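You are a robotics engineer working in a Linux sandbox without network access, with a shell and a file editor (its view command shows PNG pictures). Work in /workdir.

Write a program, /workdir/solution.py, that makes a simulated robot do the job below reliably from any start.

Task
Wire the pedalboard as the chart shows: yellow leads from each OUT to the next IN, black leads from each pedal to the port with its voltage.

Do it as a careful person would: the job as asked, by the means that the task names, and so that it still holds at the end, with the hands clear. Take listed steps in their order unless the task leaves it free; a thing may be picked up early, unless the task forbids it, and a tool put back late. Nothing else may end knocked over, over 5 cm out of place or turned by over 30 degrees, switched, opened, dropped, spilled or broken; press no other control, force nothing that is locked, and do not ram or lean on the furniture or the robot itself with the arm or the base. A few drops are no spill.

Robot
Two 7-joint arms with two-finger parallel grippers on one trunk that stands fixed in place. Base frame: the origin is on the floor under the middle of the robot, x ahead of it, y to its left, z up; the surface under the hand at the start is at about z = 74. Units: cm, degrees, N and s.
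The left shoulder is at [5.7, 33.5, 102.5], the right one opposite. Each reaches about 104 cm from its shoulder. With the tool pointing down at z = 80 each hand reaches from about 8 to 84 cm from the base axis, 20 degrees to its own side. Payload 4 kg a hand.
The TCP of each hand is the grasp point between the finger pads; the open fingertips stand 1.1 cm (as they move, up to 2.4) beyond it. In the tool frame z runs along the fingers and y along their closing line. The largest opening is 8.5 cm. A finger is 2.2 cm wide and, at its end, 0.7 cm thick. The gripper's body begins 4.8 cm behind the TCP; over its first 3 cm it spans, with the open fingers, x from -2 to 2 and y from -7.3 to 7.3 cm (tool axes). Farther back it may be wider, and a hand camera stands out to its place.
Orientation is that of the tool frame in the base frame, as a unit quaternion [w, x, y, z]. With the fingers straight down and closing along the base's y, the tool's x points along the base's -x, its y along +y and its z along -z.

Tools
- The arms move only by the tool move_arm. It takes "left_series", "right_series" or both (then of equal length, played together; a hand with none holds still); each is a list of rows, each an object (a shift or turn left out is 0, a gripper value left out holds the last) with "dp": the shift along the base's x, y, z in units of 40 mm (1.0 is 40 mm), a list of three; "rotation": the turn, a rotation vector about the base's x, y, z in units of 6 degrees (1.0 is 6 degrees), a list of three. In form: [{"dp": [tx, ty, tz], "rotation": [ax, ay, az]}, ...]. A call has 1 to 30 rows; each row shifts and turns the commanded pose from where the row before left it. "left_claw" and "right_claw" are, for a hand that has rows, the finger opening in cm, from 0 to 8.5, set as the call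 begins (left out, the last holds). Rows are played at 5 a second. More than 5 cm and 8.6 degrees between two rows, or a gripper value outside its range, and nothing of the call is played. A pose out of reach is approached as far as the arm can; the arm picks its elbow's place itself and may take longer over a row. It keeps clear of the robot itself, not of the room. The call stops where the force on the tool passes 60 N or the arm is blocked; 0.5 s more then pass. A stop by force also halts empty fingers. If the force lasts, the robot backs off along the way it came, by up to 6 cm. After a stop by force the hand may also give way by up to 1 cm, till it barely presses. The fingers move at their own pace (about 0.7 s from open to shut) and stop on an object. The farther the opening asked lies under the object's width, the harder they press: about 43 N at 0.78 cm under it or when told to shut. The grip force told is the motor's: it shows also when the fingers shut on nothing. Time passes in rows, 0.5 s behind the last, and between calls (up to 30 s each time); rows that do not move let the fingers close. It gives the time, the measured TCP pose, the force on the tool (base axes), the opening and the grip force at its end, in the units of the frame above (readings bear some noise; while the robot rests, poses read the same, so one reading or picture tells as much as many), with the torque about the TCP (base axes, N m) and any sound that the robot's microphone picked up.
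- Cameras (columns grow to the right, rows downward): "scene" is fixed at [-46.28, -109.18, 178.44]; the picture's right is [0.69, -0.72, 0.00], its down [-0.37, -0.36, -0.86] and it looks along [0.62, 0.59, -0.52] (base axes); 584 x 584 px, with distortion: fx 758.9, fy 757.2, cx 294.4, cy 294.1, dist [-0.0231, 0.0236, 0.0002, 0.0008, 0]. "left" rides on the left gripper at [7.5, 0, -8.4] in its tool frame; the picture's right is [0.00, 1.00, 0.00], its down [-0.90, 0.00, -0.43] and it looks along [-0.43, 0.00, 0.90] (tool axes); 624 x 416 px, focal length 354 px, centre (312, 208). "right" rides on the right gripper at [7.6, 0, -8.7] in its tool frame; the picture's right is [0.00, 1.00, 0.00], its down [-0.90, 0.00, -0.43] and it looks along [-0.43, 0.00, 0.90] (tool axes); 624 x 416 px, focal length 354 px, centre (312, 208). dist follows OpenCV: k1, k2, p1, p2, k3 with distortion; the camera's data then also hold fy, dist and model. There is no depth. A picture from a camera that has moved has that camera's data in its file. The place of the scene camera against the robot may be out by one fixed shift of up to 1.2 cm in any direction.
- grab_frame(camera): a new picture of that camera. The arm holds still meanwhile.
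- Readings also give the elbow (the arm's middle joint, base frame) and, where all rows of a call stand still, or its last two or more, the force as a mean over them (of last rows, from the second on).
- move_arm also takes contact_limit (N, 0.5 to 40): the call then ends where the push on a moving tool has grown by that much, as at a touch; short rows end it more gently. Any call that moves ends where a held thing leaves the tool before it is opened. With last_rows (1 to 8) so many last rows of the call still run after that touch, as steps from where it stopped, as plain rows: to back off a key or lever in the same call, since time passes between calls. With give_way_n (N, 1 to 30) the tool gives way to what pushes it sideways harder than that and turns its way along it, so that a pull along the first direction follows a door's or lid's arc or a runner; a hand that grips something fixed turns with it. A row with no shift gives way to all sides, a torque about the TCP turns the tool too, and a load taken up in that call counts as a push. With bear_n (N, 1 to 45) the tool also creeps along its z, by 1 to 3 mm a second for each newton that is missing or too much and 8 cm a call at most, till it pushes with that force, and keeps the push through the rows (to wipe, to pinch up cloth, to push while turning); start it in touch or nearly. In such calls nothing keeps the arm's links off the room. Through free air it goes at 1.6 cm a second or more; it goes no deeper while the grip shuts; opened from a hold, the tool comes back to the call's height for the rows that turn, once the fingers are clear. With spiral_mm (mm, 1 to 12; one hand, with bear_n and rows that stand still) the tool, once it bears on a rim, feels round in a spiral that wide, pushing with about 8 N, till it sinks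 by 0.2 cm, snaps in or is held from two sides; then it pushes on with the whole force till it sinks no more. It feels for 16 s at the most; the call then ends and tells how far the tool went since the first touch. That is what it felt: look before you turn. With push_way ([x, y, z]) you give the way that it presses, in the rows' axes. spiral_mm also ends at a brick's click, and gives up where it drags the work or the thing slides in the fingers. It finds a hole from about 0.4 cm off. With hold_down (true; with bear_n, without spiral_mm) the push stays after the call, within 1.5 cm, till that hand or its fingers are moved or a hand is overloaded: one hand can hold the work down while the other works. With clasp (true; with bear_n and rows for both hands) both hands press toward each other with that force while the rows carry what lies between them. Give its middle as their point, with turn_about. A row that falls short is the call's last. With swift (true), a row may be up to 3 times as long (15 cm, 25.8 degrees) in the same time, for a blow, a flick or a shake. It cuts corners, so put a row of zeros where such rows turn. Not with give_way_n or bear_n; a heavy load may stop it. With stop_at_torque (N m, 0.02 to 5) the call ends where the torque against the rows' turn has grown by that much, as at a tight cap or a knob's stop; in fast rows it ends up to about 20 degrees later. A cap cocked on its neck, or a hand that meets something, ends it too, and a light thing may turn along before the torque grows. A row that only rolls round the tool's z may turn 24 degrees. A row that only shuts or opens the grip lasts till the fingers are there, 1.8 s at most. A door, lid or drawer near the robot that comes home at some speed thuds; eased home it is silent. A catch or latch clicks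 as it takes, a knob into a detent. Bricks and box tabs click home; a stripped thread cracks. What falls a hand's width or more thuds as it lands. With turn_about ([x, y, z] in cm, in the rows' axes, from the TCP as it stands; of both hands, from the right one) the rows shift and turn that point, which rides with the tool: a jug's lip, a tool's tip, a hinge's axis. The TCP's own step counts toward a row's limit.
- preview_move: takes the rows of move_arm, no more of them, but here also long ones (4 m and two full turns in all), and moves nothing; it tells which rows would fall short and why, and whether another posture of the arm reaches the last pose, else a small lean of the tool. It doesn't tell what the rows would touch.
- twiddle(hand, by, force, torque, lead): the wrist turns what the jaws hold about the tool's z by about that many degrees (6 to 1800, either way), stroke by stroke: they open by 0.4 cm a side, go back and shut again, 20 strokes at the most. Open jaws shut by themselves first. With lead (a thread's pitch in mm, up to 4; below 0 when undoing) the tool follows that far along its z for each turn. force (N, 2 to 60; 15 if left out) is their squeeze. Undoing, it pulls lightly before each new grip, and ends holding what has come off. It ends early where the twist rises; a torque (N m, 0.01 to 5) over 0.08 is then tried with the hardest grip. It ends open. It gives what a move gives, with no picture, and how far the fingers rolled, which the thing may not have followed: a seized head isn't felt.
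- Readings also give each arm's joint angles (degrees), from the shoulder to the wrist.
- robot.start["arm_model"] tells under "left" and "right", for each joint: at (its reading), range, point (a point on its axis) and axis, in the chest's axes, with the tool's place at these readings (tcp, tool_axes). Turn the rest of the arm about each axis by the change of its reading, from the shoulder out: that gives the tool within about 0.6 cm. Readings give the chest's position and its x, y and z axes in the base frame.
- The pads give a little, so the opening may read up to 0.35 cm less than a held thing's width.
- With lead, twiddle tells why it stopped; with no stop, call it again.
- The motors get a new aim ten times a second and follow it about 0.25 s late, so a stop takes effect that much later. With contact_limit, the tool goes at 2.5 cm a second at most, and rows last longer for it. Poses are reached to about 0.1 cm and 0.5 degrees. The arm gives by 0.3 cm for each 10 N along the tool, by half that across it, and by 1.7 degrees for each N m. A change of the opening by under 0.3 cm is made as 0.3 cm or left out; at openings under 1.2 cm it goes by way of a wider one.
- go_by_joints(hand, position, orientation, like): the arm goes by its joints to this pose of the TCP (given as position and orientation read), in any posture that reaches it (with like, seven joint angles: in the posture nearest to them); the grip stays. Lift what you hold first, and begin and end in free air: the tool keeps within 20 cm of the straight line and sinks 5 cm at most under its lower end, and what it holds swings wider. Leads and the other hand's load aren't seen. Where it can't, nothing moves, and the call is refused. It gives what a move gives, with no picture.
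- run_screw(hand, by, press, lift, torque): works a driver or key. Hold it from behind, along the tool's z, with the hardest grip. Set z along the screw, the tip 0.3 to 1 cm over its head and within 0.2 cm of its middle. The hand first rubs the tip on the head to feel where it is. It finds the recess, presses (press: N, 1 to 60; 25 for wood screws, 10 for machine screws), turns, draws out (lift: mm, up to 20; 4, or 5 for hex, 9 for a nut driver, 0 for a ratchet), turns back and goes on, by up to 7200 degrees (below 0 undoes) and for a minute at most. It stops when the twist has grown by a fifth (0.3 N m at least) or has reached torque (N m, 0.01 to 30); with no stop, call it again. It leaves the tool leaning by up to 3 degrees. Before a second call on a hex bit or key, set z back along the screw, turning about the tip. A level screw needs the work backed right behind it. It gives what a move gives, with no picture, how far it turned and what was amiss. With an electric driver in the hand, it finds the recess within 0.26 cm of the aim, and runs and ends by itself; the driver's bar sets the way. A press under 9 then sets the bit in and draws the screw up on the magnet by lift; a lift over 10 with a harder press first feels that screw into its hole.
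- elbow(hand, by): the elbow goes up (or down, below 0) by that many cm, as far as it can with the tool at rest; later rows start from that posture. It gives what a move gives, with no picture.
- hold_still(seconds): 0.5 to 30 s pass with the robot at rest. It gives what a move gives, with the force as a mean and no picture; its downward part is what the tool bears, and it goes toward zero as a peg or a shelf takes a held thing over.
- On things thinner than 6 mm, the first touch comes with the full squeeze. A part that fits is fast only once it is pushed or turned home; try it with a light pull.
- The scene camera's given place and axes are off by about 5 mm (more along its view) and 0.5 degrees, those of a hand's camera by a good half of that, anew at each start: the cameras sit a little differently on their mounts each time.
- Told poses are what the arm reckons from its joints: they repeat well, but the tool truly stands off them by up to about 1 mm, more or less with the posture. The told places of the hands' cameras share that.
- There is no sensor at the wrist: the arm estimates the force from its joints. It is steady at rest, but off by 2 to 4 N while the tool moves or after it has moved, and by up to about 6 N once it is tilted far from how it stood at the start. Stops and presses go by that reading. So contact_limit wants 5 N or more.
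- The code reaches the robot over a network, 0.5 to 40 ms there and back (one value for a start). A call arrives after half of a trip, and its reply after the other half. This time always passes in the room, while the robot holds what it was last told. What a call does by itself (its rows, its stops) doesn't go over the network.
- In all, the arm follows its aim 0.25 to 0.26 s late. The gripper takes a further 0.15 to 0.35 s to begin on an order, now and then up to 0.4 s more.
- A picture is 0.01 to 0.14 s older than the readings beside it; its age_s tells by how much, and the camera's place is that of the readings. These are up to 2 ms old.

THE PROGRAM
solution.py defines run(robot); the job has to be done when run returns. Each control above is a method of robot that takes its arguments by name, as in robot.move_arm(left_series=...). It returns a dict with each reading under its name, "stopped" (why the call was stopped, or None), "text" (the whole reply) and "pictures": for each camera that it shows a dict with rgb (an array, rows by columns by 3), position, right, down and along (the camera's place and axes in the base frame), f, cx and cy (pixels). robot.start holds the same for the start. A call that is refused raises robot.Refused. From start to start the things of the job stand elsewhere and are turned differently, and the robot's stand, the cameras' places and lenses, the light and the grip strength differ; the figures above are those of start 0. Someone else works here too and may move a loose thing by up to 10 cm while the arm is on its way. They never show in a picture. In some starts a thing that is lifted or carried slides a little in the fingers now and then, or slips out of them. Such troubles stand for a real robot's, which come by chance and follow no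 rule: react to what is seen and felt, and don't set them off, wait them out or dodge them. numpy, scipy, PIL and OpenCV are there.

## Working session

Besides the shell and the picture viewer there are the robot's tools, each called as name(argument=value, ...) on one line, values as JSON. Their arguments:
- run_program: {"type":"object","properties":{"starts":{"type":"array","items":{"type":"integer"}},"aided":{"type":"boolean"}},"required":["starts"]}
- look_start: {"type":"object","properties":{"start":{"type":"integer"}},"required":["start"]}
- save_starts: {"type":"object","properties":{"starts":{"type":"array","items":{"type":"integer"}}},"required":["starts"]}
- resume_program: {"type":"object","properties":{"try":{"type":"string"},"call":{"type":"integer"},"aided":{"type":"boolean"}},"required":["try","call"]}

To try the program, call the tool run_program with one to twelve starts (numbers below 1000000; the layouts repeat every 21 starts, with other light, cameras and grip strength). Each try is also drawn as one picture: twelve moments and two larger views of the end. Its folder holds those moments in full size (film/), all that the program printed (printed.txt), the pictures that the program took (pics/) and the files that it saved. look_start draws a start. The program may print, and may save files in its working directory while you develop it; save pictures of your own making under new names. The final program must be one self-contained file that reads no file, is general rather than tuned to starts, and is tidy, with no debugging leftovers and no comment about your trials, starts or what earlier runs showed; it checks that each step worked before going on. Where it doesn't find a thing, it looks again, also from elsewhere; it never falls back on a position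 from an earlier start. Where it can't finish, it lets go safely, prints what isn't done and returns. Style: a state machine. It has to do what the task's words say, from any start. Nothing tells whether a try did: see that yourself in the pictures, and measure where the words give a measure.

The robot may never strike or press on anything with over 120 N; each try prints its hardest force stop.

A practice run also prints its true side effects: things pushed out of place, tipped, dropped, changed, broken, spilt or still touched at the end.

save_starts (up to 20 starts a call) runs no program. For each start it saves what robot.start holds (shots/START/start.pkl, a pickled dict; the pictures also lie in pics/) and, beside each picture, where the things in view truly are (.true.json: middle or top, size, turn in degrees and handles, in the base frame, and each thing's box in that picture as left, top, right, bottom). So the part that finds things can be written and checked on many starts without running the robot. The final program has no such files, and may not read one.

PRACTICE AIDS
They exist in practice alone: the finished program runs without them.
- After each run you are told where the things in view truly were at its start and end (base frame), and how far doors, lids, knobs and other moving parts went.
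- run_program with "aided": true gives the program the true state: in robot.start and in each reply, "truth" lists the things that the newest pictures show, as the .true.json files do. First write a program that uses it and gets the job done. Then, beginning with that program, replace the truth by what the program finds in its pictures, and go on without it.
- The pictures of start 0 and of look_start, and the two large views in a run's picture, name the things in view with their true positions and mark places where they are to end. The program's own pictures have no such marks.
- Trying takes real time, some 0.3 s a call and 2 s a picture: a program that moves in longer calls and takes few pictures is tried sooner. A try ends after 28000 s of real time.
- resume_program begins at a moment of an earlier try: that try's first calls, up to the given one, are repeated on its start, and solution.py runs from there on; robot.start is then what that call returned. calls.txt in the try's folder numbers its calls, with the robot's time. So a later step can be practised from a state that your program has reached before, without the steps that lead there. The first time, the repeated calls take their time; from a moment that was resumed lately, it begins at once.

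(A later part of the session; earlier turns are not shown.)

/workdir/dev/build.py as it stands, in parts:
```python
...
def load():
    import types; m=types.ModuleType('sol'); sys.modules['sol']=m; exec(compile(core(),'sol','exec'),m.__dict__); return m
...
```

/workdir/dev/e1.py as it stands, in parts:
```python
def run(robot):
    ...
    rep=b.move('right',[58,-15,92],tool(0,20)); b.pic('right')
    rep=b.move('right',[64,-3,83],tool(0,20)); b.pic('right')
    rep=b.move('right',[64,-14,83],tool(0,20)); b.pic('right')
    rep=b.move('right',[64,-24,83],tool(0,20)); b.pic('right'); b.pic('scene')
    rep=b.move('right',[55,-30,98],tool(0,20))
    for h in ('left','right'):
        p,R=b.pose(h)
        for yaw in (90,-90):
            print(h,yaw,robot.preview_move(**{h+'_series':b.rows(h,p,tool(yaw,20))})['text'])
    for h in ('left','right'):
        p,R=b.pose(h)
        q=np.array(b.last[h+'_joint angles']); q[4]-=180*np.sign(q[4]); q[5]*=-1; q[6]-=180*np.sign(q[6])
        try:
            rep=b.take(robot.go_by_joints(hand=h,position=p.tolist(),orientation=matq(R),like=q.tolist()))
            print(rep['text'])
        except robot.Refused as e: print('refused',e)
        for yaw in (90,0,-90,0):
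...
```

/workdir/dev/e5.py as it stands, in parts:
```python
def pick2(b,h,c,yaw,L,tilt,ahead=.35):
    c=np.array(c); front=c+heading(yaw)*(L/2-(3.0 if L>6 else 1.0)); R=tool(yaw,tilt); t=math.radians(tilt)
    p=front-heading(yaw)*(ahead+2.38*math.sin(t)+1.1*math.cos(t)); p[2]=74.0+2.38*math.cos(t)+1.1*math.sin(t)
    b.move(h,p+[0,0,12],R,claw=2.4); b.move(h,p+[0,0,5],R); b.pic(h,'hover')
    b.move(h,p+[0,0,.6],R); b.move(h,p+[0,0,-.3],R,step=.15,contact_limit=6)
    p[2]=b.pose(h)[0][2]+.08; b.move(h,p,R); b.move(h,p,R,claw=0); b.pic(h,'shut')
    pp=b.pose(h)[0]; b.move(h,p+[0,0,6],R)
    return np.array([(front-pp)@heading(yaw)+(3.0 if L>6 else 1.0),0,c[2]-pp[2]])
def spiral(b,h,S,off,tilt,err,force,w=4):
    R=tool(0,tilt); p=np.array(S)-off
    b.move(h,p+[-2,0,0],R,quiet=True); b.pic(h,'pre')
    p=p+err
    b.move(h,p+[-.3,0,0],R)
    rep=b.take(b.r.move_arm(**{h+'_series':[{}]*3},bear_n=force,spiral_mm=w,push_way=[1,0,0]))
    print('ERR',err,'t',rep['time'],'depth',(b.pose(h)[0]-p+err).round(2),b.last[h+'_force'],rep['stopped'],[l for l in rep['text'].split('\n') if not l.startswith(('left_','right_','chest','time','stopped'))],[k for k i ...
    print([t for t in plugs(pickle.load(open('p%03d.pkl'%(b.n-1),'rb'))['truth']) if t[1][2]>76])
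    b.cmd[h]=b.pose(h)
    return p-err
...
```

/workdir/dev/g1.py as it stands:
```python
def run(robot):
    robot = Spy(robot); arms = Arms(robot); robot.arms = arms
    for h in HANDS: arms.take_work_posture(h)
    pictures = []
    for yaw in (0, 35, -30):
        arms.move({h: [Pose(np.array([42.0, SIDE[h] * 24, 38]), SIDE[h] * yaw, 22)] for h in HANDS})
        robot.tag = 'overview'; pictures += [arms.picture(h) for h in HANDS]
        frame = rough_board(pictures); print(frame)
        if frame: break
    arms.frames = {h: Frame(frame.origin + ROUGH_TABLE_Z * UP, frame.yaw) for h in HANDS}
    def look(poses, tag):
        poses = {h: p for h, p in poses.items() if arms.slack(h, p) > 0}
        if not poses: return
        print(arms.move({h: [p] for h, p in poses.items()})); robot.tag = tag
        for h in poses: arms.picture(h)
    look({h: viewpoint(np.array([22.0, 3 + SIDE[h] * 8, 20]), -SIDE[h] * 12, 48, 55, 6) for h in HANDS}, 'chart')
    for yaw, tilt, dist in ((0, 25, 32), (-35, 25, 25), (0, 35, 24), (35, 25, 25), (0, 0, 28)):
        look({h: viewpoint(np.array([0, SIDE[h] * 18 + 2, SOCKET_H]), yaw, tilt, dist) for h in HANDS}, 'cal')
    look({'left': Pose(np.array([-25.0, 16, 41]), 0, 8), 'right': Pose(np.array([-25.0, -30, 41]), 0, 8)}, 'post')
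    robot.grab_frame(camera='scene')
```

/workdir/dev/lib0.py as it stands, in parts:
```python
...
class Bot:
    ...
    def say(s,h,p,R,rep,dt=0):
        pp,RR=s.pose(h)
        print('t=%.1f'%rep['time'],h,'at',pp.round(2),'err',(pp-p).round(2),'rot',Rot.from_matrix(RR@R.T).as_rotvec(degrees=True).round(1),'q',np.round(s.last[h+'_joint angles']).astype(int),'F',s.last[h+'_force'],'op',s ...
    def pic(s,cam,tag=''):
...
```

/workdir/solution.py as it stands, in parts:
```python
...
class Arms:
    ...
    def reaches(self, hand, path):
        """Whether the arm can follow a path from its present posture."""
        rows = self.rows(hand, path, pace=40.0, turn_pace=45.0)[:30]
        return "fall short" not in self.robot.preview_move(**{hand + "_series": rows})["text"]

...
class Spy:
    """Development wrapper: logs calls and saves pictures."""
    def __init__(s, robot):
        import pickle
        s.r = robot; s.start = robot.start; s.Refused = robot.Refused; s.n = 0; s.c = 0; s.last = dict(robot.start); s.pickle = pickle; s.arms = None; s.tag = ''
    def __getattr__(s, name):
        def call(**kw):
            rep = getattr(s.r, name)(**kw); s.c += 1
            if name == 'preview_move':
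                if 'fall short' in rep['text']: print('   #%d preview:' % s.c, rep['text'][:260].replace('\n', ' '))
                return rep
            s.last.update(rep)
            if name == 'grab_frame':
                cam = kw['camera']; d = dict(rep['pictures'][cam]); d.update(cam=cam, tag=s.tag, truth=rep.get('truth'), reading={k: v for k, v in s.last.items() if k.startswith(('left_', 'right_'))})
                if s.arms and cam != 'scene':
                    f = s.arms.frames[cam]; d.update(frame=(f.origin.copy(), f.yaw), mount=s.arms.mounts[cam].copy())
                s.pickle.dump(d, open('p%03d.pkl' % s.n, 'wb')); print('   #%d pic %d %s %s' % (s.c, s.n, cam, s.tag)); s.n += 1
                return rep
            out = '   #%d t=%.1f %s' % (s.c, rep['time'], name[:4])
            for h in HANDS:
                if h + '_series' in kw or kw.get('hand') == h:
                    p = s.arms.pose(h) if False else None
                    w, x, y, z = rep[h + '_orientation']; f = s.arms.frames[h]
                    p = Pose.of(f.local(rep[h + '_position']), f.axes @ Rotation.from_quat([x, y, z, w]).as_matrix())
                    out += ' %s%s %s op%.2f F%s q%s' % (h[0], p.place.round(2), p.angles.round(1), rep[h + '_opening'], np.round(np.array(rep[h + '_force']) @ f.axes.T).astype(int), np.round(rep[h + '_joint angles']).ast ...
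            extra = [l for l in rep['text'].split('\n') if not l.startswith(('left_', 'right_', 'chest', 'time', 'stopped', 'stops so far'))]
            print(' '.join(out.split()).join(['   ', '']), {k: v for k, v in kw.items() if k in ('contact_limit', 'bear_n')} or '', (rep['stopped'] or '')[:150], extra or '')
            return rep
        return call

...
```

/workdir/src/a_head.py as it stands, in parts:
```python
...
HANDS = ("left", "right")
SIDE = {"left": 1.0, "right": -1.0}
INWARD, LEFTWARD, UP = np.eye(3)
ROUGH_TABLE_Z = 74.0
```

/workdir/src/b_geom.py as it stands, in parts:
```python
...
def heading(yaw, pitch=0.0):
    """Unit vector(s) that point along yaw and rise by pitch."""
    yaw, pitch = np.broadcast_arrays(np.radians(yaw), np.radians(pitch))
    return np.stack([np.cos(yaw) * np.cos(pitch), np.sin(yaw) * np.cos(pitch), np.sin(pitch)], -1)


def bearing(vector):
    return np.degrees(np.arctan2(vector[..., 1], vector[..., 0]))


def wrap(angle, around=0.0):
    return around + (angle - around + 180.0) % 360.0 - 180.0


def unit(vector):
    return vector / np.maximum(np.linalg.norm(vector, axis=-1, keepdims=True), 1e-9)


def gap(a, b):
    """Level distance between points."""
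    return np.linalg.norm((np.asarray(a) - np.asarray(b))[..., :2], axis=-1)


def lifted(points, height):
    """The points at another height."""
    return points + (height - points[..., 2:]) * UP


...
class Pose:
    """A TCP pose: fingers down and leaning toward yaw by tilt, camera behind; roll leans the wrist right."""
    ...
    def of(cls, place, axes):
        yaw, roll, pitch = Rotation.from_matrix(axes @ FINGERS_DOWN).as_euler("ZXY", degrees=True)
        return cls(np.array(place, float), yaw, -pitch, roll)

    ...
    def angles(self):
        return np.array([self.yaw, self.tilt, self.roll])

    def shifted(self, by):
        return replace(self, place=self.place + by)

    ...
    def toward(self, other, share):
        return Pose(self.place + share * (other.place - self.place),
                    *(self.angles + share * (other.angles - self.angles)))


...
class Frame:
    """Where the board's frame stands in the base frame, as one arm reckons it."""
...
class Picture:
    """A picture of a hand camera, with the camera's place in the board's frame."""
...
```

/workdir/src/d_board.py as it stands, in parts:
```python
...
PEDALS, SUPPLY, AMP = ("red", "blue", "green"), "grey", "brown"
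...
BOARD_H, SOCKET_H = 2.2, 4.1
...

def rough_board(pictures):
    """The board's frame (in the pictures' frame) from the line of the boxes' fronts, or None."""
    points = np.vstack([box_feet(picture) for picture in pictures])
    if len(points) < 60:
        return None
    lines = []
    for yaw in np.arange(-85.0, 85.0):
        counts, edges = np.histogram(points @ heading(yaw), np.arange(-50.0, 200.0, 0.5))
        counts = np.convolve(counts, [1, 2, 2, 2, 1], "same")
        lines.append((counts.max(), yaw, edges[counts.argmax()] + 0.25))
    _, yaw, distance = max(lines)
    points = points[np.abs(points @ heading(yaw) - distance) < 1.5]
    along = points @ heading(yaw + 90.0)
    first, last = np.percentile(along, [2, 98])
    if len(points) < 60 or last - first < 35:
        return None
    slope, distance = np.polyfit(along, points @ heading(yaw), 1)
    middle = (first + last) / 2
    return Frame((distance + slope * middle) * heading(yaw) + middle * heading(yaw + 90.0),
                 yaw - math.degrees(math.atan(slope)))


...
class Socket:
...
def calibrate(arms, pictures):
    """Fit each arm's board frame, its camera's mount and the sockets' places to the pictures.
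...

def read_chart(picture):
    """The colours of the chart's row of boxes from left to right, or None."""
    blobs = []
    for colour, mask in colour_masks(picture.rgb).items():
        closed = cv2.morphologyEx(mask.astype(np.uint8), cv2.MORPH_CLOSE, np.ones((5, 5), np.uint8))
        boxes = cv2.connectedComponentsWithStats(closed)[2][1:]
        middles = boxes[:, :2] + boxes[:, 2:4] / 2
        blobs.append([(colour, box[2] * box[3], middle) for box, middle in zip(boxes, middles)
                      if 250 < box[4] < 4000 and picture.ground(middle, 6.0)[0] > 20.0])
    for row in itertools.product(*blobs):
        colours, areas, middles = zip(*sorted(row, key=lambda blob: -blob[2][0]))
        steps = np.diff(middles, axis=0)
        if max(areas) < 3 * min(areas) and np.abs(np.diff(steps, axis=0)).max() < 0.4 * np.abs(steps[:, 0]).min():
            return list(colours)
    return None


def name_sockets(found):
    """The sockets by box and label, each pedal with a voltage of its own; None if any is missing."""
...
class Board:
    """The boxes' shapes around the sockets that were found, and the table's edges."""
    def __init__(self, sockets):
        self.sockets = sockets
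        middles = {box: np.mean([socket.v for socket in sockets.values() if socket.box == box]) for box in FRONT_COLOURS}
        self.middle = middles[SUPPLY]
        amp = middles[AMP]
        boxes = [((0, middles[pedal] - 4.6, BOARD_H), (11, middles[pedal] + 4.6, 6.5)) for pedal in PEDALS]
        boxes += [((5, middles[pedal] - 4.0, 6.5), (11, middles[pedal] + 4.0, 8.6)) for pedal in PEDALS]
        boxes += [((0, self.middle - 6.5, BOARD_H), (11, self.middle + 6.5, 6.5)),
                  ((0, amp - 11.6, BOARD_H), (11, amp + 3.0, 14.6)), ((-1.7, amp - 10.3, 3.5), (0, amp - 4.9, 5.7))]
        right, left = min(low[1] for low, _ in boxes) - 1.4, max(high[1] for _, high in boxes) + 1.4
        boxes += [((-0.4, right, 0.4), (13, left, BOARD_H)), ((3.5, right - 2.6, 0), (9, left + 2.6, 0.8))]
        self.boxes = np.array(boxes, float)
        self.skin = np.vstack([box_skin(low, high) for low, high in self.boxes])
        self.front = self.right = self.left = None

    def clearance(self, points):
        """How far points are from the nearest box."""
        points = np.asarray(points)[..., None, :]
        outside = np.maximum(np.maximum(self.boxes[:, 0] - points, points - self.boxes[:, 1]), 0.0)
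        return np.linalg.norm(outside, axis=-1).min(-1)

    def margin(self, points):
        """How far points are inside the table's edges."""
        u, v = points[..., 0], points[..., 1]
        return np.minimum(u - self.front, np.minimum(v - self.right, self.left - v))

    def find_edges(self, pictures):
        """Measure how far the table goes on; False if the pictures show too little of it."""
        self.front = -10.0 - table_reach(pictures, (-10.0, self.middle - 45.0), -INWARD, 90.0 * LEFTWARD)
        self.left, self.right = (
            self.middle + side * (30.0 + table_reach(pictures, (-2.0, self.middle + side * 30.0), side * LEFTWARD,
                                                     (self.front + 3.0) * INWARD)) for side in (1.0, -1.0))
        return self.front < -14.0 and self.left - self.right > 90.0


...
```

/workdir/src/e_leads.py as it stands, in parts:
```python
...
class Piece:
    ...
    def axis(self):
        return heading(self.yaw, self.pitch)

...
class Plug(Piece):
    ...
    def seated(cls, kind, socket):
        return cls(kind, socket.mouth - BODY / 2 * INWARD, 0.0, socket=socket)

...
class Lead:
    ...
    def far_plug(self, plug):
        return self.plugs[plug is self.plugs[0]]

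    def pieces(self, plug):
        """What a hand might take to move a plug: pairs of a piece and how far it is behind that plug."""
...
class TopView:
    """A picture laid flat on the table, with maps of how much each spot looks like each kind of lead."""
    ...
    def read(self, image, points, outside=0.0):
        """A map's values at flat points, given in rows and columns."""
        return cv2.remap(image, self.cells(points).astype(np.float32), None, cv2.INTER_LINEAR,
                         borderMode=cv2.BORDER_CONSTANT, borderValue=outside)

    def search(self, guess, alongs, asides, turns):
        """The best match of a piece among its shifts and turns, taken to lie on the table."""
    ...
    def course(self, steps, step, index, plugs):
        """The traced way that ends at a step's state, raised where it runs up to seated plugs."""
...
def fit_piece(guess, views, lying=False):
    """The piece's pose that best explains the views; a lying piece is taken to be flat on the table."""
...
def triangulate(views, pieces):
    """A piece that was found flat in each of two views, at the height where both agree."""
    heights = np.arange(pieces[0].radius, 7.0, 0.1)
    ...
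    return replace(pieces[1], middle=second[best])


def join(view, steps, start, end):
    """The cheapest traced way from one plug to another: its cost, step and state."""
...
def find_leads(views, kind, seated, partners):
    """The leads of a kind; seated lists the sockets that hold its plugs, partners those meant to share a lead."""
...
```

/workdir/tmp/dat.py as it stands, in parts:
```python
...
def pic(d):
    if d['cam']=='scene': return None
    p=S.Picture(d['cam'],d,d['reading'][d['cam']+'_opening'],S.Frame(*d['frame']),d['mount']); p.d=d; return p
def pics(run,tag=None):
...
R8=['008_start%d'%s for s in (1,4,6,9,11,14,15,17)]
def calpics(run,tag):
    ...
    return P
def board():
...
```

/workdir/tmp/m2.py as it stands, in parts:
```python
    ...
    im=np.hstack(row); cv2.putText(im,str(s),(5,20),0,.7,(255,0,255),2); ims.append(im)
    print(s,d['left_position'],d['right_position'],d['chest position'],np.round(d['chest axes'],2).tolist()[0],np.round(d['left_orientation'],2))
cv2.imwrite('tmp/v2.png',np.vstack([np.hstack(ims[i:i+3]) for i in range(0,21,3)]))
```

```bash
cd /workdir && cat > src/c_arms.py <<'E'


# ---------------------------------------------------------------- the arms

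FAST, TURN_PACE = 4.5, 7.5          # cm and degrees for one row
WRIST_BACK = 30.95                  # from the TCP to the wrist's centre
WRIST_REACH = (27.0, 71.5)          # from the shoulder
CAMERA_PLACE, CAMERA_PITCH = np.array([7.5, 0.0, -8.4]), 25.5
WORK_POSTURE = [-56, 39, -92, 91, -140, -94, -36]       # elbow out, wrist free to turn both ways
ELBOW_SWING = 55.0                  # outward from its highest place


def other(hand):
    return HANDS[hand == "left"]


class Arms:
    """The robot's controls, in the board's frame."""

    def __init__(self, robot):
        self.robot = robot
        self.reading = dict(robot.start)
        self.frames = {hand: Frame(ROUGH_TABLE_Z * UP, 0.0) for hand in HANDS}
        self.mounts = {hand: np.zeros(6) for hand in HANDS}
        chest = np.array(robot.start["chest position"])
        self.shoulders = {hand: chest + robot.start["arm_model"][hand]["point"][1] for hand in HANDS}
        self.sounds = []

    def take(self, reply):
        self.reading.update(reply)
        self.sounds += [line for line in reply["text"].splitlines() if line.startswith("heard")]
        return not reply["stopped"]

    def heard(self, sound):
        """Whether that sound came since it was last asked for."""
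        before = len(self.sounds)
        self.sounds = [line for line in self.sounds if sound not in line]
        return len(self.sounds) < before

    def pose(self, hand):
        w, x, y, z = self.reading[hand + "_orientation"]
        frame = self.frames[hand]
        return Pose.of(frame.local(self.reading[hand + "_position"]),
                       frame.axes @ Rotation.from_quat([x, y, z, w]).as_matrix())

    def opening(self, hand):
        return self.reading[hand + "_opening"]

    def shoulder(self, hand):
        return self.frames[hand].local(self.shoulders[hand])

    def rest(self, hand):
        """A pose out of the other arm's way."""
        frame = self.frames[hand]
        return Pose(frame.local([42.0, SIDE[hand] * 44.0, 110.0]), -frame.yaw, 5.0)

    def picture(self, hand):
        data = self.robot.grab_frame(camera=hand)["pictures"][hand]
        return Picture(hand, data, self.opening(hand), self.frames[hand], self.mounts[hand])

    def slack(self, hand, places, ways):
        """How far the wrist stays inside its reach with the TCP at places and the fingers along ways."""
        distance = np.linalg.norm(places - WRIST_BACK * ways - self.shoulder(hand), axis=-1)
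        return np.minimum(distance - WRIST_REACH[0], WRIST_REACH[1] - distance)

    def within_reach(self, hand, pose):
        return self.slack(hand, pose.place, pose.axes[:, 2]) > 1.0 and abs(pose.yaw) < 170.0

    def rows(self, hand, path, pace, turn_pace=TURN_PACE):
        """Rows that take the hand from where it is through the poses of a path."""
        axes, now, rows = self.frames[hand].axes, self.pose(hand), []
        for goal in path:
            steps = math.ceil(max(np.linalg.norm(goal.place - now.place) / pace,
                                  np.linalg.norm(goal.angles - now.angles) / turn_pace, 1e-3))
            poses = [now.toward(goal, step / steps) for step in range(steps + 1)]
            for a, b in zip(poses, poses[1:]):
                turn = Rotation.from_matrix(b.axes @ a.axes.T).as_rotvec(degrees=True)
                rows.append({"dp": ((b.place - a.place) @ axes / 4).tolist(), "rotation": (turn @ axes / 6).tolist()})
            now = goal
        return rows

    @staticmethod
    def series(rows):
        """Each hand's rows as the arguments of as many calls as they need."""
        count = max(map(len, rows.values()))
        return [{hand + "_series": (own + [{}] * count)[first:min(first + 30, count)] for hand, own in rows.items()}
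                for first in range(0, count, 30)]

    def play(self, rows, **options):
        """Play each hand's rows together; False if a call was stopped."""
        return all(self.take(self.robot.move_arm(**series, **options)) for series in self.series(rows))

    def move(self, paths, pace=FAST, **options):
        """Move the hands along their paths; True if each got to its end."""
        return (self.play({hand: self.rows(hand, path, pace) for hand, path in paths.items()}, **options)
                and all(np.linalg.norm(self.pose(hand).place - path[-1].place) < 1.0 for hand, path in paths.items()))

    def nudge(self, hand, shift, steps=1, **options):
        """Shift the hand's aim, whatever holds the hand off it."""
        return self.play({hand: [{"dp": (shift @ self.frames[hand].axes / 4 / steps).tolist()}] * steps}, **options)

    def press(self, hand, force, **options):
        """Push toward the sockets with a force."""
        return self.play({hand: [{}] * 3}, bear_n=force, push_way=self.frames[hand].axes[0].tolist(), **options)

    def grip(self, hand, opening):
        self.play({hand: [{}]}, **{hand + "_claw": float(opening)})

    def can_follow(self, paths):
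        """Whether the arms can follow the paths from their present postures."""
        rows = {hand: self.rows(hand, path, pace=40.0, turn_pace=45.0) for hand, path in paths.items()}
        return "fall short" not in self.robot.preview_move(**self.series(rows)[0])["text"]

    def take_work_posture(self, hand):
        """Go by the joints to a high pose from which the wrist can turn both ways."""
        for x, y, z in ((44.0, 36.0, 106.0), (42.0, 30.0, 110.0), (38.0, 42.0, 112.0)):
            try:
                return self.take(self.robot.go_by_joints(hand=hand, position=[x, SIDE[hand] * y, z],
                                                         orientation=[0, 0, 1, 0], like=WORK_POSTURE))
            except self.robot.Refused:
                continue
        return False

    def mind_elbow(self, hand):
        """Bring the elbow back to its place at the side if it has drifted."""
        pose, shoulder = self.pose(hand), self.shoulder(hand)
        line = unit(pose.place - WRIST_BACK * pose.axes[:, 2] - shoulder)
        top = unit(UP - line[2] * line)
        upper_arm = self.frames[hand].local(self.reading[hand + "_elbow"]) - shoulder
        high, out = upper_arm @ top, SIDE[hand] * upper_arm @ np.cross(top, line)
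        swing = math.degrees(math.atan2(out, high))
        if swing < 10.0:
            self.take_work_posture(hand)
        elif abs(swing - ELBOW_SWING) > 14.0:
            rise = top[2] * (math.hypot(high, out) * math.cos(math.radians(ELBOW_SWING)) - high)
            self.take(self.robot.elbow(hand=hand, by=float(rise)))


def viewpoint(target, yaw, tilt, distance, below=0.0):
    """The pose that has a target at a distance from the camera, so many degrees nearer than the picture's middle."""
    pose = Pose(np.zeros(3), yaw, tilt)
    ray = heading(yaw, tilt + CAMERA_PITCH - below - 90.0)
    return pose.shifted(target - distance * ray - pose.axes @ CAMERA_PLACE)
E
cat > src/f_plan.py <<'E'


# ---------------------------------------------------------------- holding and carrying

FINGERTIP, FINGER_HALF_WIDTH = 2.38, 1.1    # beyond the TCP with the fingers nearly shut; across their closing line
TABLE_GAP = 0.08                    # left under the fingertips
BITE = 0.65                         # the most that the fingertips reach past a piece's axis
CARRY_H, LAY_H = 6.0, 1.5


def hand_gap(pose, opening, points):
    """How far points are from the hand and its camera."""
    local = (points - pose.place) @ pose.axes
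    x, y, z = np.abs(local[:, 0]), np.abs(local[:, 1]), local[:, 2]
    half = opening / 2
    thickness = np.interp(z, [-7.8, -6.6, -2.0, -1.4], [3.75, 2.0, 2.0, FINGER_HALF_WIDTH])
    width = np.interp(z, [-10.0, -8.4, -6.6, -2.7, -1.4, FINGERTIP],
                      [3.75, 5.0, 6.3 + 0.12 * opening, half + 3.1, half + 1.4, half + 0.8])
    outside = np.linalg.norm(np.maximum([x - thickness, y - width, z - FINGERTIP], 0.0), axis=0)
    return np.minimum(outside, np.linalg.norm(local - CAMERA_PLACE, axis=1) - 3.2)


@dataclass(frozen=True, eq=False)
class Hold:
    """How a hand takes a piece: tilt is the hand's when the piece is level; a half turn puts the camera ahead of it."""
    hand: str
    piece: Piece
    tilt: float
    turn: float = 0.0
    roll: float = 0.0

    @property
    def opening(self):
        return max(2 * self.piece.radius + 0.9, 1.4)

    @cached_property
    def lean(self):
        pitch = -self.piece.pitch if self.turn else self.piece.pitch
        return Pose(np.zeros(3), self.piece.yaw + self.turn, self.tilt + pitch, self.roll)

    @cached_property
    def bite(self):
        """How far the fingertips' middle can get past the piece's axis."""
        _, tilt, roll = np.abs(np.sin(np.radians(self.lean.angles)))
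        lowest = FINGER_HALF_WIDTH * tilt + (self.opening / 2 + 0.75) * roll
        return min(self.piece.middle[2] - lowest - TABLE_GAP, BITE)

    @cached_property
    def pose(self):
        nip = self.piece.at(-0.15) + self.bite * replace(self.lean, tilt=0.0).axes[:, 2]
        return self.lean.shifted(nip - FINGERTIP * self.lean.axes[:, 2])

    def backed_off(self, distance):
        return self.pose.shifted(distance * (0.2 * UP - 0.8 * self.pose.axes[:, 2]))

    def carrying(self, middle, yaw):
        """The hand's pose that has the piece level at a place."""
        lean = Pose(np.zeros(3), yaw + self.turn, self.tilt)
        return lean.shifted(middle - lean.axes @ ((self.piece.middle - self.pose.place) @ self.pose.axes))


@dataclass(frozen=True, eq=False)
class Move:
    """A piece taken and carried through stations (place, yaw): into a socket, or to be laid down at the last."""
    hold: Hold
    stations: list
    socket: Socket = None

    def taking(self, piece):
        return replace(self, hold=replace(self.hold, piece=piece))

    def looks(self, arms):
        """Two poses from which the hand sees the piece, the first from the side."""
        pose = self.hold.pose
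        side = np.sign((arms.shoulder(self.hold.hand) - pose.place) @ pose.axes[:, 1]) * pose.axes[:, 1]
        return [self.hold.backed_off(13.0).shifted(7.0 * side), self.hold.backed_off(7.0)]

    def route(self):
        """The hand's poses from the lift on."""
        lift = self.hold.pose.shifted(max(CARRY_H - self.hold.piece.middle[2], 0.0) * UP)
        return [lift] * bool(self.stations) + [self.hold.carrying(*station) for station in self.stations]

    def plugged(self, short=0.0):
        """The hand's pose with the plug so far short of being home."""
        return self.hold.carrying(self.socket.mouth - (BODY / 2 + short) * INWARD, 0.0)

    def laid_down(self):
        return self.hold.carrying(lifted(self.stations[-1][0], LAY_H), self.stations[-1][1])


def trail(tail, *places):
    """Where a stiff lead's far end comes to lie when its other end is drawn straight from place to place."""
    length = gap(tail, places[0])[..., None]
    for start, goal in zip(places, places[1:]):
        way, rod = unit(lifted(goal - start, 0.0) + 1e-6 * INWARD), unit(lifted(tail - start, 0.0))
        behind = -(rod * way).sum(-1, keepdims=True)
        angle = 2 * np.arctan(np.tan(np.arccos(np.clip(behind, -1, 1)) / 2) * np.exp(-gap(goal, start)[..., None] / length))
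        tail = goal + length * (np.sin(angle) * unit(rod + behind * way) - np.cos(angle) * way)
    return tail


# ---------------------------------------------------------------- planning

@dataclass(frozen=True)
class Link:
    """Two sockets that one lead is to join."""
    kind: Kind
    left: Socket
    right: Socket

    def __str__(self):
        return f"{self.kind.name} lead between {self.left} and {self.right}"

    @property
    def sockets(self):
        return {self.left, self.right}

    @property
    def middle(self):
        return (self.left.v + self.right.v) / 2

    @property
    def span(self):
        return self.left.v - self.right.v

    @property
    def half_width(self):
        """Of the part of the table that its loop will cover."""
        return max(self.span / 2 + 1.5, 5.5)

    def covers(self, lead):
        """Whether its loop would come to lie over a lead."""
        depth = BODY + RELIEF + min(2 * self.kind.cable_length / math.pi - self.span / 2, 13.0) + 1.5
        return bool(((lead.beads[:, 0] > -depth) & (np.abs(lead.beads[:, 1] - self.middle) < self.half_width)).any())


def list_links(sockets, chain):
    """The links in working order: the widest patch link, then from left to right, so that no loop traps a lead."""
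    ends = [(PATCH, sockets[a, "OUT"], sockets[b, "IN"]) for a, b in zip(chain, chain[1:])]
    ends += [(POWER, sockets[pedal, "power"], sockets[SUPPLY, sockets[pedal, "power"].label]) for pedal in PEDALS]
    links = [Link(kind, *sorted(pair, key=lambda socket: -socket.v)) for kind, *pair in ends]
    first = max(links, key=lambda link: link.span * (link.kind is PATCH))
    return sorted(links, key=lambda link: (link is not first, -link.middle))


SEAT_TILTS = (12.0, 20.0, 28.0)
RELAY_LEANS = [(tilt, 0.0) for tilt in (0.0, 12.0, -12.0, 24.0, -24.0, -34.0, -44.0)] + [(0.0, 12.0), (0.0, -12.0)]
RELAY_COST = 10.0                   # of a move that seats nothing


class Planner:
    """Proposes moves for the leads as they were last seen; costs are in rough units of trouble."""

    def __init__(self, arms, board, leads, setbacks):
        self.arms, self.board, self.leads, self.setbacks = arms, board, leads, setbacks

    def moves(self, links, tidy):
        """Moves that bring on the first of the open links, best first; with tidy, other leads make way first."""
        link, shares = links[0], self.share_out(links)
        in_the_way = [(self.way_out(lead, links[:links.index(later)]), lead) for later, lead in shares.items()
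                      if tidy and later is not link and not lead.sockets and link.covers(lead)]
        for (shift, limit), lead in sorted(in_the_way, key=lambda entry: abs(entry[0][0])):
            if shift:
                yield from self.ranked(self.parkings(lead, math.copysign(1.0, shift), limit), 5)
        if link in shares:
            lead = shares[link]
            plug, socket, side = self.next_plug(lead, link)
            yield from self.ranked([*self.seatings(lead, plug, socket, side), *self.stagings(lead, plug, socket, side)], 20)

    def ranked(self, options, count):
        """The cheapest few moves that keep clear of the boxes and within reach."""
        moves = (move for cost, move in sorted(options, key=lambda option: option[0]) if cost < np.inf)
        return itertools.islice(filter(self.is_clear, moves), count)

    def path(self, move):
        end = move.plugged() if move.socket else move.laid_down()
        return [*move.looks(self.arms), move.hold.pose, *move.route(), end]

    def is_clear(self, move):
        path = self.path(move)
        poses = (a.toward(b, share) for a, b in zip(path, path[1:]) for share in (0.0, 0.25, 0.5, 0.75, 1.0))
        return all(self.arms.within_reach(move.hold.hand, pose)
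                   and hand_gap(pose, move.hold.opening, self.board.skin).min() > 0.3 for pose in poses)

    def share_out(self, links):
        """Which lead is to make each link: the one that is in it, else so that the leads move least."""
        shares = {link: lead for link in links for lead in self.leads if lead.sockets & link.sockets}

        def effort(link, lead):
            shift, _ = self.way_out(lead, links[:links.index(link)])
            return abs(shift) + RELAY_COST * bool(shift) + 0.005 * (lead.course[:, 1].mean() - link.middle) ** 2

        for kind in KINDS:
            free = [lead for lead in self.leads if lead.kind is kind and not lead.sockets]
            wanting = [link for link in links if link.kind is kind and link not in shares][:len(free)]
            shares.update(zip(wanting, min(itertools.permutations(free, len(wanting)),
                                           key=lambda order: sum(map(effort, wanting, order)))))
        return shares

    def way_out(self, lead, links):
        """How far left a lead must go to be out from under the loops of some links, and past which v."""
        if not any(link.covers(lead) for link in links):
            return 0.0, None
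        left = max(link.middle + link.half_width for link in links)
        right = min(link.middle - link.half_width for link in links)
        length, along = gap(*(plug.tip for plug in lead.plugs)), lead.beads[:, 1]
        ways = [(left - along.min(), left)] * bool(left + length < self.board.left + 1.0)
        ways += [(right - along.max(), right)] * bool(right - length > self.board.right - 1.0)
        return min(ways, key=lambda way: abs(way[0]), default=(0.0, None))

    @staticmethod
    def next_plug(lead, link):
        """The plug to seat next, its socket and the side that this is on; a first plug pulls its lead along."""
        if lead.sockets:
            plug, side = next(plug for plug in lead.plugs if not plug.socket), 1.0 if link.right in lead.sockets else -1.0
        else:
            side = math.copysign(1.0, link.middle - lead.course[:, 1].mean())
            plug = max(lead.plugs, key=lambda plug: side * plug.middle[1])
        return plug, link.left if side > 0 else link.right, side

    def others(self, lead):
        return np.vstack([[99.0, 0.0, 0.0, 0.0], *(own.beads for own in self.leads if own is not lead)])

    def trouble(self, hold, lead, socket=None):
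        """The cost of a hold: endless if it can't be taken, high if other cables are in the fingers' way."""
        if (not self.arms.within_reach(hold.hand, hold.pose) or self.board.margin(hold.piece.middle) < 0.8
                or hand_gap(hold.pose, hold.opening, self.board.skin).min() < 0.4):
            return np.inf
        beads = self.others(lead)
        room = min((hand_gap(pose, hold.opening, beads[:, :3]) - beads[:, 3]).min()
                   for pose in (hold.pose, hold.backed_off(2.0), hold.backed_off(4.0)))
        cost = np.interp(room, [-0.15, 0.1, 0.6], [40.0, 6.0, 0.0]) + np.interp(abs(hold.pose.yaw), [100, 170], [0, 6])
        for failed in self.setbacks:
            alike = (failed.hold.hand, failed.hold.tilt) == (hold.hand, hold.tilt)
            cost += (6.0 + 2.0 * alike) * (gap(failed.hold.piece.middle, hold.piece.middle) < 2.5)
            cost += 2.0 * (alike and socket is not None and failed.socket == socket)
        return cost

    def crowding(self, lead, heads, tails):
        """The cost of laying a lead straight from each head to each tail."""
        beads, shares = self.others(lead), np.linspace(-0.05, 1.05, 23)
        points = heads[:, None] + shares[:, None] * (tails - heads)[:, None]
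        room, nearest = cKDTree(beads[:, :2]).query(points[..., :2])
        weight = np.interp(shares, [0.05, 0.1, 0.9, 0.95], [4.0, 0.3, 0.3, 2.0]) + 1.0 * (beads[nearest, 3] > 0.5)
        cost = (weight * np.maximum(1.0 - room / 3.5, 0.0) ** 2).sum(1)
        for ends, weight in ((heads, 2.0), (tails, 1.0)):
            to_boxes = np.minimum(self.board.clearance(lifted(ends, 6.5)), self.board.clearance(lifted(ends, 14.0)) - 1.5)
            cost += weight * (np.maximum(7.0 - to_boxes, 0.0) + 2.0 * np.maximum(3.5 - self.board.margin(ends), 0.0))
        return cost

    def lanes(self):
        return np.arange(self.board.front + 3.0, -6.0, 1.5)

    def seatings(self, lead, plug, socket, side):
        """Ways to carry a plug straight into its socket."""
        if not plug.match:
            return
        start, yaw = lifted(plug.middle, CARRY_H), wrap(plug.yaw, 90.0 * side)
        ready = socket.mouth - (BODY / 2 + plug.kind.tip + 1.5) * INWARD
        approach = [(lifted(ready, CARRY_H) - 1.5 * INWARD, 0.0), (ready, 0.0)]
        way = side * (socket.v - start[1])
        routes = []
        if lead.sockets or way < 8.0:
            routes.append((0.0, [(np.array([-12.0, (start[1] + socket.v) / 2, CARRY_H]), yaw / 2)] + approach))
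        else:
            for lane in self.lanes():
                stations = [(np.array([lane, v, CARRY_H]), 90.0 * side)
                            for v in (start[1] + side * min(way - 7.0, 10.0), socket.v - side * 7.0)] + approach
                tail = trail(lead.far_plug(plug).middle, start, *(place for place, _ in stations[:3]))
                head = np.array([-12.0, socket.v, 0.0])
                routes.append((0.3 * self.crowding(lead, head[None], tail[None])[0] + 0.1 * abs(lane + 14.0), stations))
        least = min(cost for cost, _ in routes)
        for hand, tilt in itertools.product(HANDS, SEAT_TILTS):
            hold = Hold(hand, replace(plug, yaw=yaw), tilt)
            trouble = self.trouble(hold, lead, socket) + 0.15 * (tilt - SEAT_TILTS[0])
            for cost, stations in routes:
                yield trouble + min(cost - least, 5.0), Move(hold, stations, socket)

    def stagings(self, lead, plug, socket, side):
        """Ways to lay a plug where one hand can take it and seat it."""
        def shortfall(spots, yaws, _):
            reached = np.zeros(len(spots), bool)
            for hand, tilt in itertools.product(HANDS, SEAT_TILTS[:2]):
                if self.arms.slack(hand, socket.mouth + 2.0 * (UP - INWARD), heading(0.0, tilt - 90.0)) > 2.0:
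                    reached |= self.arms.slack(hand, lifted(spots, 2.5), heading(yaws, tilt - 90.0)) > 4.0
            return RELAY_COST + ~reached * (10.0 + 0.5 * np.abs(spots[:, 1] - socket.v))

        return self.relays(lead, plug, side, shortfall)

    def parkings(self, lead, side, limit):
        """Ways to pull a lead by its outer end until all of it is on one side of a limit."""
        plug = max(lead.plugs, key=lambda plug: side * plug.middle[1])
        overhang = BODY / 2 + plug.kind.tip + 1.5
        return self.relays(lead, plug, side, lambda _, __, tails: 3.0 * np.maximum(side * (limit - tails[:, 1]) + overhang, 0))

    def relays(self, lead, plug, side, shortfall):
        """Ways to lay a plug down elsewhere, held by itself or its cable; shortfall rates the places."""
        along = np.arange(self.board.right + 3.0, self.board.left - 2.0, 1.5)
        spots = np.stack(np.meshgrid(self.lanes(), along, CARRY_H), -1).reshape(-1, 3)
        start, far = lifted(plug.middle, CARRY_H), lead.far_plug(plug)
        shifts = spots - start
        shortcut = np.maximum(np.abs(shifts[:, 1:2]) - 12.0, 0.0) * np.sign(shifts[:, 1:2]) * LEFTWARD
        if far.socket:
            tails = np.tile([-10.0, far.socket.v + 3.0 * side, 0.0], (len(spots), 1))
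            slack = lead.kind.cable_length - gap(spots, tails)
            costs = np.where((slack > 4.5) & (slack < 14.0), 0.5 * slack - 2.0, np.inf)
        else:
            tails = trail(far.middle, start, spots - shortcut, spots)
            costs = 0.6 * np.maximum(-side * shifts[:, 1], 0.0)
        yaws = wrap(bearing(spots - tails), 90.0 * side)
        costs = costs + shortfall(spots, yaws, tails) + self.crowding(lead, spots, tails) + 0.05 * gap(spots, start)
        costs[(gap(spots, start) < 3.0) | (np.abs(yaws - 90.0 * side) > 60.0)] = np.inf
        for piece, behind in lead.pieces(plug):
            flipped = behind > 0 and isinstance(piece, Plug)
            piece = replace(piece, yaw=wrap(piece.yaw, 90.0 * side * (-1 if flipped else 1)))
            facing = yaws - 180.0 * side * flipped
            places = spots - behind * heading(yaws)
            inside = np.where(self.board.margin(places) > 1.5, costs, np.inf)
            for hand, half_turn, (tilt, roll) in itertools.product(HANDS, (0.0, 180.0), RELAY_LEANS):
                hold = Hold(hand, piece, tilt, -math.copysign(half_turn, piece.yaw), roll)
                trouble = self.trouble(hold, lead) if isinstance(piece, Plug) or not roll else np.inf
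                if trouble < np.inf:
                    reached = self.arms.slack(hand, lifted(places, 3.0), heading(facing + hold.turn, tilt - 90.0)) > 2.5
                    best = np.where(reached, inside, np.inf).argmin()
                    stations = [(places[best] - shortcut[best], facing[best]), (places[best], facing[best])]
                    awkward = (0.06 * abs(tilt) + 0.3 * abs(roll)) * (1 + bool(behind)) + bool(half_turn) + 0.5 * behind
                    yield (inside[best] if reached[best] else np.inf) + trouble + awkward, Move(hold, stations)
E
cat > src/g_job.py <<'E'


# ---------------------------------------------------------------- the job

class State(Enum):
    POSTURE = auto()
    FIND_BOARD = auto()
    READ_SOCKETS = auto()
    READ_CHART = auto()
    SURVEY = auto()
    PLAN = auto()
    LOOK = auto()
    GRASP = auto()
    CARRY = auto()
    INSERT = auto()
    LAY_DOWN = auto()
    LET_GO = auto()
    INSPECT = auto()
    FINISH = auto()
    DONE = auto()


MOVE_BUDGET = 70
TIDY_BUDGET = 9                     # moves for one link after which other leads are left where they lie
CARRY_PACE = 3.0
SEAT_FORCE = 18.0


class Job:
    """The state machine: each state is a method that does one step, checks it and names the next state."""

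    def __init__(self, robot):
        self.arms = Arms(robot)
        self.sockets = self.board = self.move = self.planner = None
        self.links = []
        self.seated = set()         # sockets that hold a plug
        self.doubtful = set()       # sockets to look at closely
        self.setbacks = []          # moves that failed
        self.tried = []             # for each move begun, the link that it served

    def run(self):
        state = State.POSTURE
        while state is not State.DONE:
            state = self.step(state)

    def step(self, state):
        return getattr(self, state.name.lower())()

    @property
    def open_links(self):
        return [link for link in self.links if not link.sockets <= self.seated]

    def kind_in(self, socket):
        return next(link.kind for link in self.links if socket in link.sockets)

    def pictures_from(self, choices):
        """A picture by each hand from the first of its poses that it reaches."""
        paths = {}
        for hand, poses in choices.items():
            for pose in poses:
                if self.arms.within_reach(hand, pose):
                    paths[hand] = [pose]
                    break
        if paths and not self.arms.move(paths):
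            for hand, path in paths.items():
                self.arms.move({hand: path})
        return [self.arms.picture(hand) for hand in paths]

    def set_back(self, state=State.LET_GO):
        self.setbacks.append(self.move)
        return state

    # ------------------------------------------------------------ getting to know the board

    def posture(self):
        for hand in HANDS:
            self.arms.take_work_posture(hand)
        return State.FIND_BOARD

    def find_board(self):
        pictures = []
        for yaw in (0.0, 35.0, -30.0, 70.0):
            pictures += self.pictures_from({hand: [Pose(np.array([42.0, SIDE[hand] * 24.0, 38.0]), SIDE[hand] * yaw, 22.0)]
                                            for hand in HANDS})
            frame = rough_board(pictures)
            if frame:
                self.arms.frames = {hand: Frame(frame.origin + ROUGH_TABLE_Z * UP, frame.yaw) for hand in HANDS}
                return State.READ_SOCKETS
        return State.FINISH

    def read_sockets(self):
        """Look at the boxes' fronts from several sides, which also calibrates the cameras."""
        pictures = []
        for shift in (0.0, -6.0, 6.0):
            for v, yaw, tilt, distance in ((18, 0, 25, 32), (21, -35, 25, 25), (13, 0, 35, 24), (14, 35, 25, 25), (19, 0, 5, 28)):
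                pictures += self.pictures_from({hand: [
                    viewpoint(np.array([0.0, SIDE[hand] * v + 2.0 + shift, SOCKET_H]), yaw, tilt + more / 2, distance + more)
                    for more in (0, 4, 8, 12)] for hand in HANDS})
            calibrate(self.arms, pictures)
            self.sockets = name_sockets(calibrate(self.arms, pictures))
            if self.sockets:
                self.board = Board(self.sockets)
                return State.READ_CHART
        return State.FINISH

    def read_chart(self):
        for aside, distance in ((12.0, 48.0), (4.0, 55.0), (20.0, 44.0)):
            for picture in self.pictures_from({hand: [
                    viewpoint(np.array([25.0, self.board.middle + SIDE[hand] * aside, 12.0]), -SIDE[hand] * 10.0, 34.0,
                              distance + more, below=9.0) for more in (0, 10)] for hand in HANDS}):
                chain = chart_row(picture)
                if chain and chain[-1] == AMP:
                    self.links = list_links(self.sockets, chain)
                    return State.SURVEY
        return State.FINISH

    # ------------------------------------------------------------ seeing and deciding

    def survey(self):
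        """Trace all leads from above, and from other places too while one is unclear."""
        pictures, views = [], []
        for shift in (0.0, 9.0, -12.0):
            new = self.pictures_from({hand: [Pose(np.array([u, self.board.middle + v + shift, 41.0]), 0.0, tilt)
                                             for u, tilt in ((-25.0, 8.0), (-30.0, 12.0), (-36.0, 17.0), (-43.0, 22.0))]
                                      for hand, v in (("left", 19.0), ("right", -27.0))})
            pictures += new
            if not self.board.edges_known and not self.board.find_edges(pictures):
                continue
            views += [TopView(picture, self.board, (self.board.front / 2 + 4.0, picture.eye[1]),
                              (5.0 - self.board.front / 2, 47.0)) for picture in new]
            leads = [lead for kind in KINDS for lead in find_leads(
                views, kind, [socket for socket in self.sockets.values() if socket in self.seated and self.kind_in(socket) is kind],
                [link.sockets for link in self.links])]
            self.planner = Planner(self.arms, self.board, leads, self.setbacks)
            if self.is_as_expected(leads):
                break
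        for hand in HANDS:
            self.arms.mind_elbow(hand)
        return State.PLAN if views else State.FINISH

    def is_as_expected(self, leads):
        """Whether all leads were seen whole, and seated just where they were put."""
        expected = [link.sockets & self.seated for link in self.links]
        return (len(leads) == len(self.links) and all(plug.match for lead in leads for plug in lead.plugs)
                and all(sockets in [lead.sockets for lead in leads] for sockets in expected))

    def plan(self):
        links = self.open_links
        if not links or len(self.tried) >= MOVE_BUDGET:
            return State.FINISH
        self.tried.append(links[0])
        for move in self.planner.moves(links, tidy=self.tried.count(links[0]) <= TIDY_BUDGET):
            idle = other(move.hold.hand)
            if self.arms.can_follow({move.hold.hand: self.planner.path(move), idle: [self.arms.rest(idle)]}):
                self.move = move
                return State.LOOK
        return State.FINISH

    # ------------------------------------------------------------ one move

    def look(self):
        """Measure the piece from two places; it may have been moved meanwhile."""
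        hand, piece = self.move.hold.hand, self.move.hold.piece
        alongs = np.arange(-2.4, 2.5, 0.3) if isinstance(piece, Plug) else [0.0]
        views, sightings = [], []
        for index in range(2):
            paths = {hand: [self.move.taking(piece).looks(self.arms)[index]], other(hand): [self.arms.rest(other(hand))]}
            if not self.arms.move(paths, **{hand + "_claw": self.move.hold.opening}):
                return self.set_back()
            views.append(TopView(self.arms.picture(hand), self.board, piece.middle, (9.0, 9.0), cell=0.06))
            piece = views[-1].search(piece, alongs, np.arange(-3.0, 3.1, 0.2), range(-24, 25, 8))
            sightings.append(piece)
            if piece.match < 0.65:
                return self.set_back()
        piece = fit_piece(triangulate(views, sightings), views)
        if piece.middle[2] < piece.radius + 0.2 and abs(piece.pitch) < 4.0:
            piece = fit_piece(piece, views[1:], lying=True)
        self.move = self.move.taking(piece)
        return State.GRASP if piece.match > 0.7 and self.planner.is_clear(self.move) else self.set_back()

    def grasp(self):
        """Lower the open fingers round the piece, feeling for the table, and shut them."""
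        hold, arms = self.move.hold, self.arms
        if not arms.move({hold.hand: [hold.backed_off(3.5), hold.pose.shifted(1.6 * UP)]}, pace=2.0):
            return self.set_back()
        on_table = hold.bite < BITE
        aim = hold.pose.shifted(-0.45 * on_table * UP)
        stopped = not arms.play({hold.hand: arms.rows(hold.hand, [aim], pace=0.2)}, contact_limit=6.0)
        height = arms.pose(hold.hand).place[2]
        if height > hold.pose.place[2] + 0.25:
            return self.set_back()
        if on_table:
            arms.nudge(hold.hand, (TABLE_GAP + (0.0 if stopped else height - aim.place[2])) * UP)
        arms.grip(hold.hand, 0.0)
        return State.CARRY if self.is_held() else self.set_back()

    def is_held(self):
        hold = self.move.hold
        return -0.25 < self.arms.opening(hold.hand) - 2 * hold.piece.radius < 0.2

    def carry(self):
        hand, route = self.move.hold.hand, self.move.route()
        if route and not (self.arms.move({hand: route}, pace=CARRY_PACE) and self.is_held()):
            return self.set_back()
        return State.INSERT if self.move.socket else State.LAY_DOWN

    def insert(self):
        """Feel for the socket and push until the plug snaps home."""
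        move, arms = self.move, self.arms
        hand, tip = move.hold.hand, move.hold.piece.kind.tip
        arms.heard("snap")
        for rise in (0.0, 0.45, -0.45):
            if not (arms.move({hand: [move.plugged(tip + 0.5).shifted(rise * UP)]}, pace=0.6) and self.is_held()):
                break
            arms.press(hand, SEAT_FORCE, spiral_mm=4.0)
            home = arms.heard("snap")
            if not home and (move.plugged().place - arms.pose(hand).place)[0] < tip - 0.4:
                arms.press(hand, SEAT_FORCE + 6.0)
                home = arms.heard("snap")
            if home:
                self.seated.add(move.socket)
                self.doubtful.add(move.socket)
                return State.LET_GO
            pose = arms.pose(hand)
            arms.move({hand: [pose.shifted((move.plugged(tip + 0.6).place - pose.place)[0] * INWARD)]}, pace=0.5)
        self.set_back()
        self.move = replace(move, stations=[move.stations[-1], move.stations[-3]], socket=None)
        return State.CARRY if self.is_held() else State.LET_GO

    def lay_down(self):
        self.arms.move({self.move.hold.hand: [self.move.laid_down()]}, pace=1.5)
        return State.LET_GO

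    def let_go(self):
        hold = self.move.hold
        if self.arms.opening(hold.hand) < hold.opening - 0.3:
            self.arms.grip(hold.hand, hold.opening - 0.1)
        pose = self.arms.pose(hold.hand)
        self.arms.move({hold.hand: [pose.shifted(3.0 * UP - 0.3 * INWARD), pose.shifted(9.0 * UP - 2.0 * INWARD)]}, pace=2.0)
        return State.INSPECT if self.doubtful else State.SURVEY

    def inspect(self):
        hand, socket = self.move.hold.hand, self.doubtful.pop()
        self.pictures_from({hand: [viewpoint(socket.mouth - 1.5 * INWARD, 0.0, tilt, 21.0, below=10.0) for tilt in (12.0, 20.0, 28.0)]})
        return State.SURVEY

    def finish(self):
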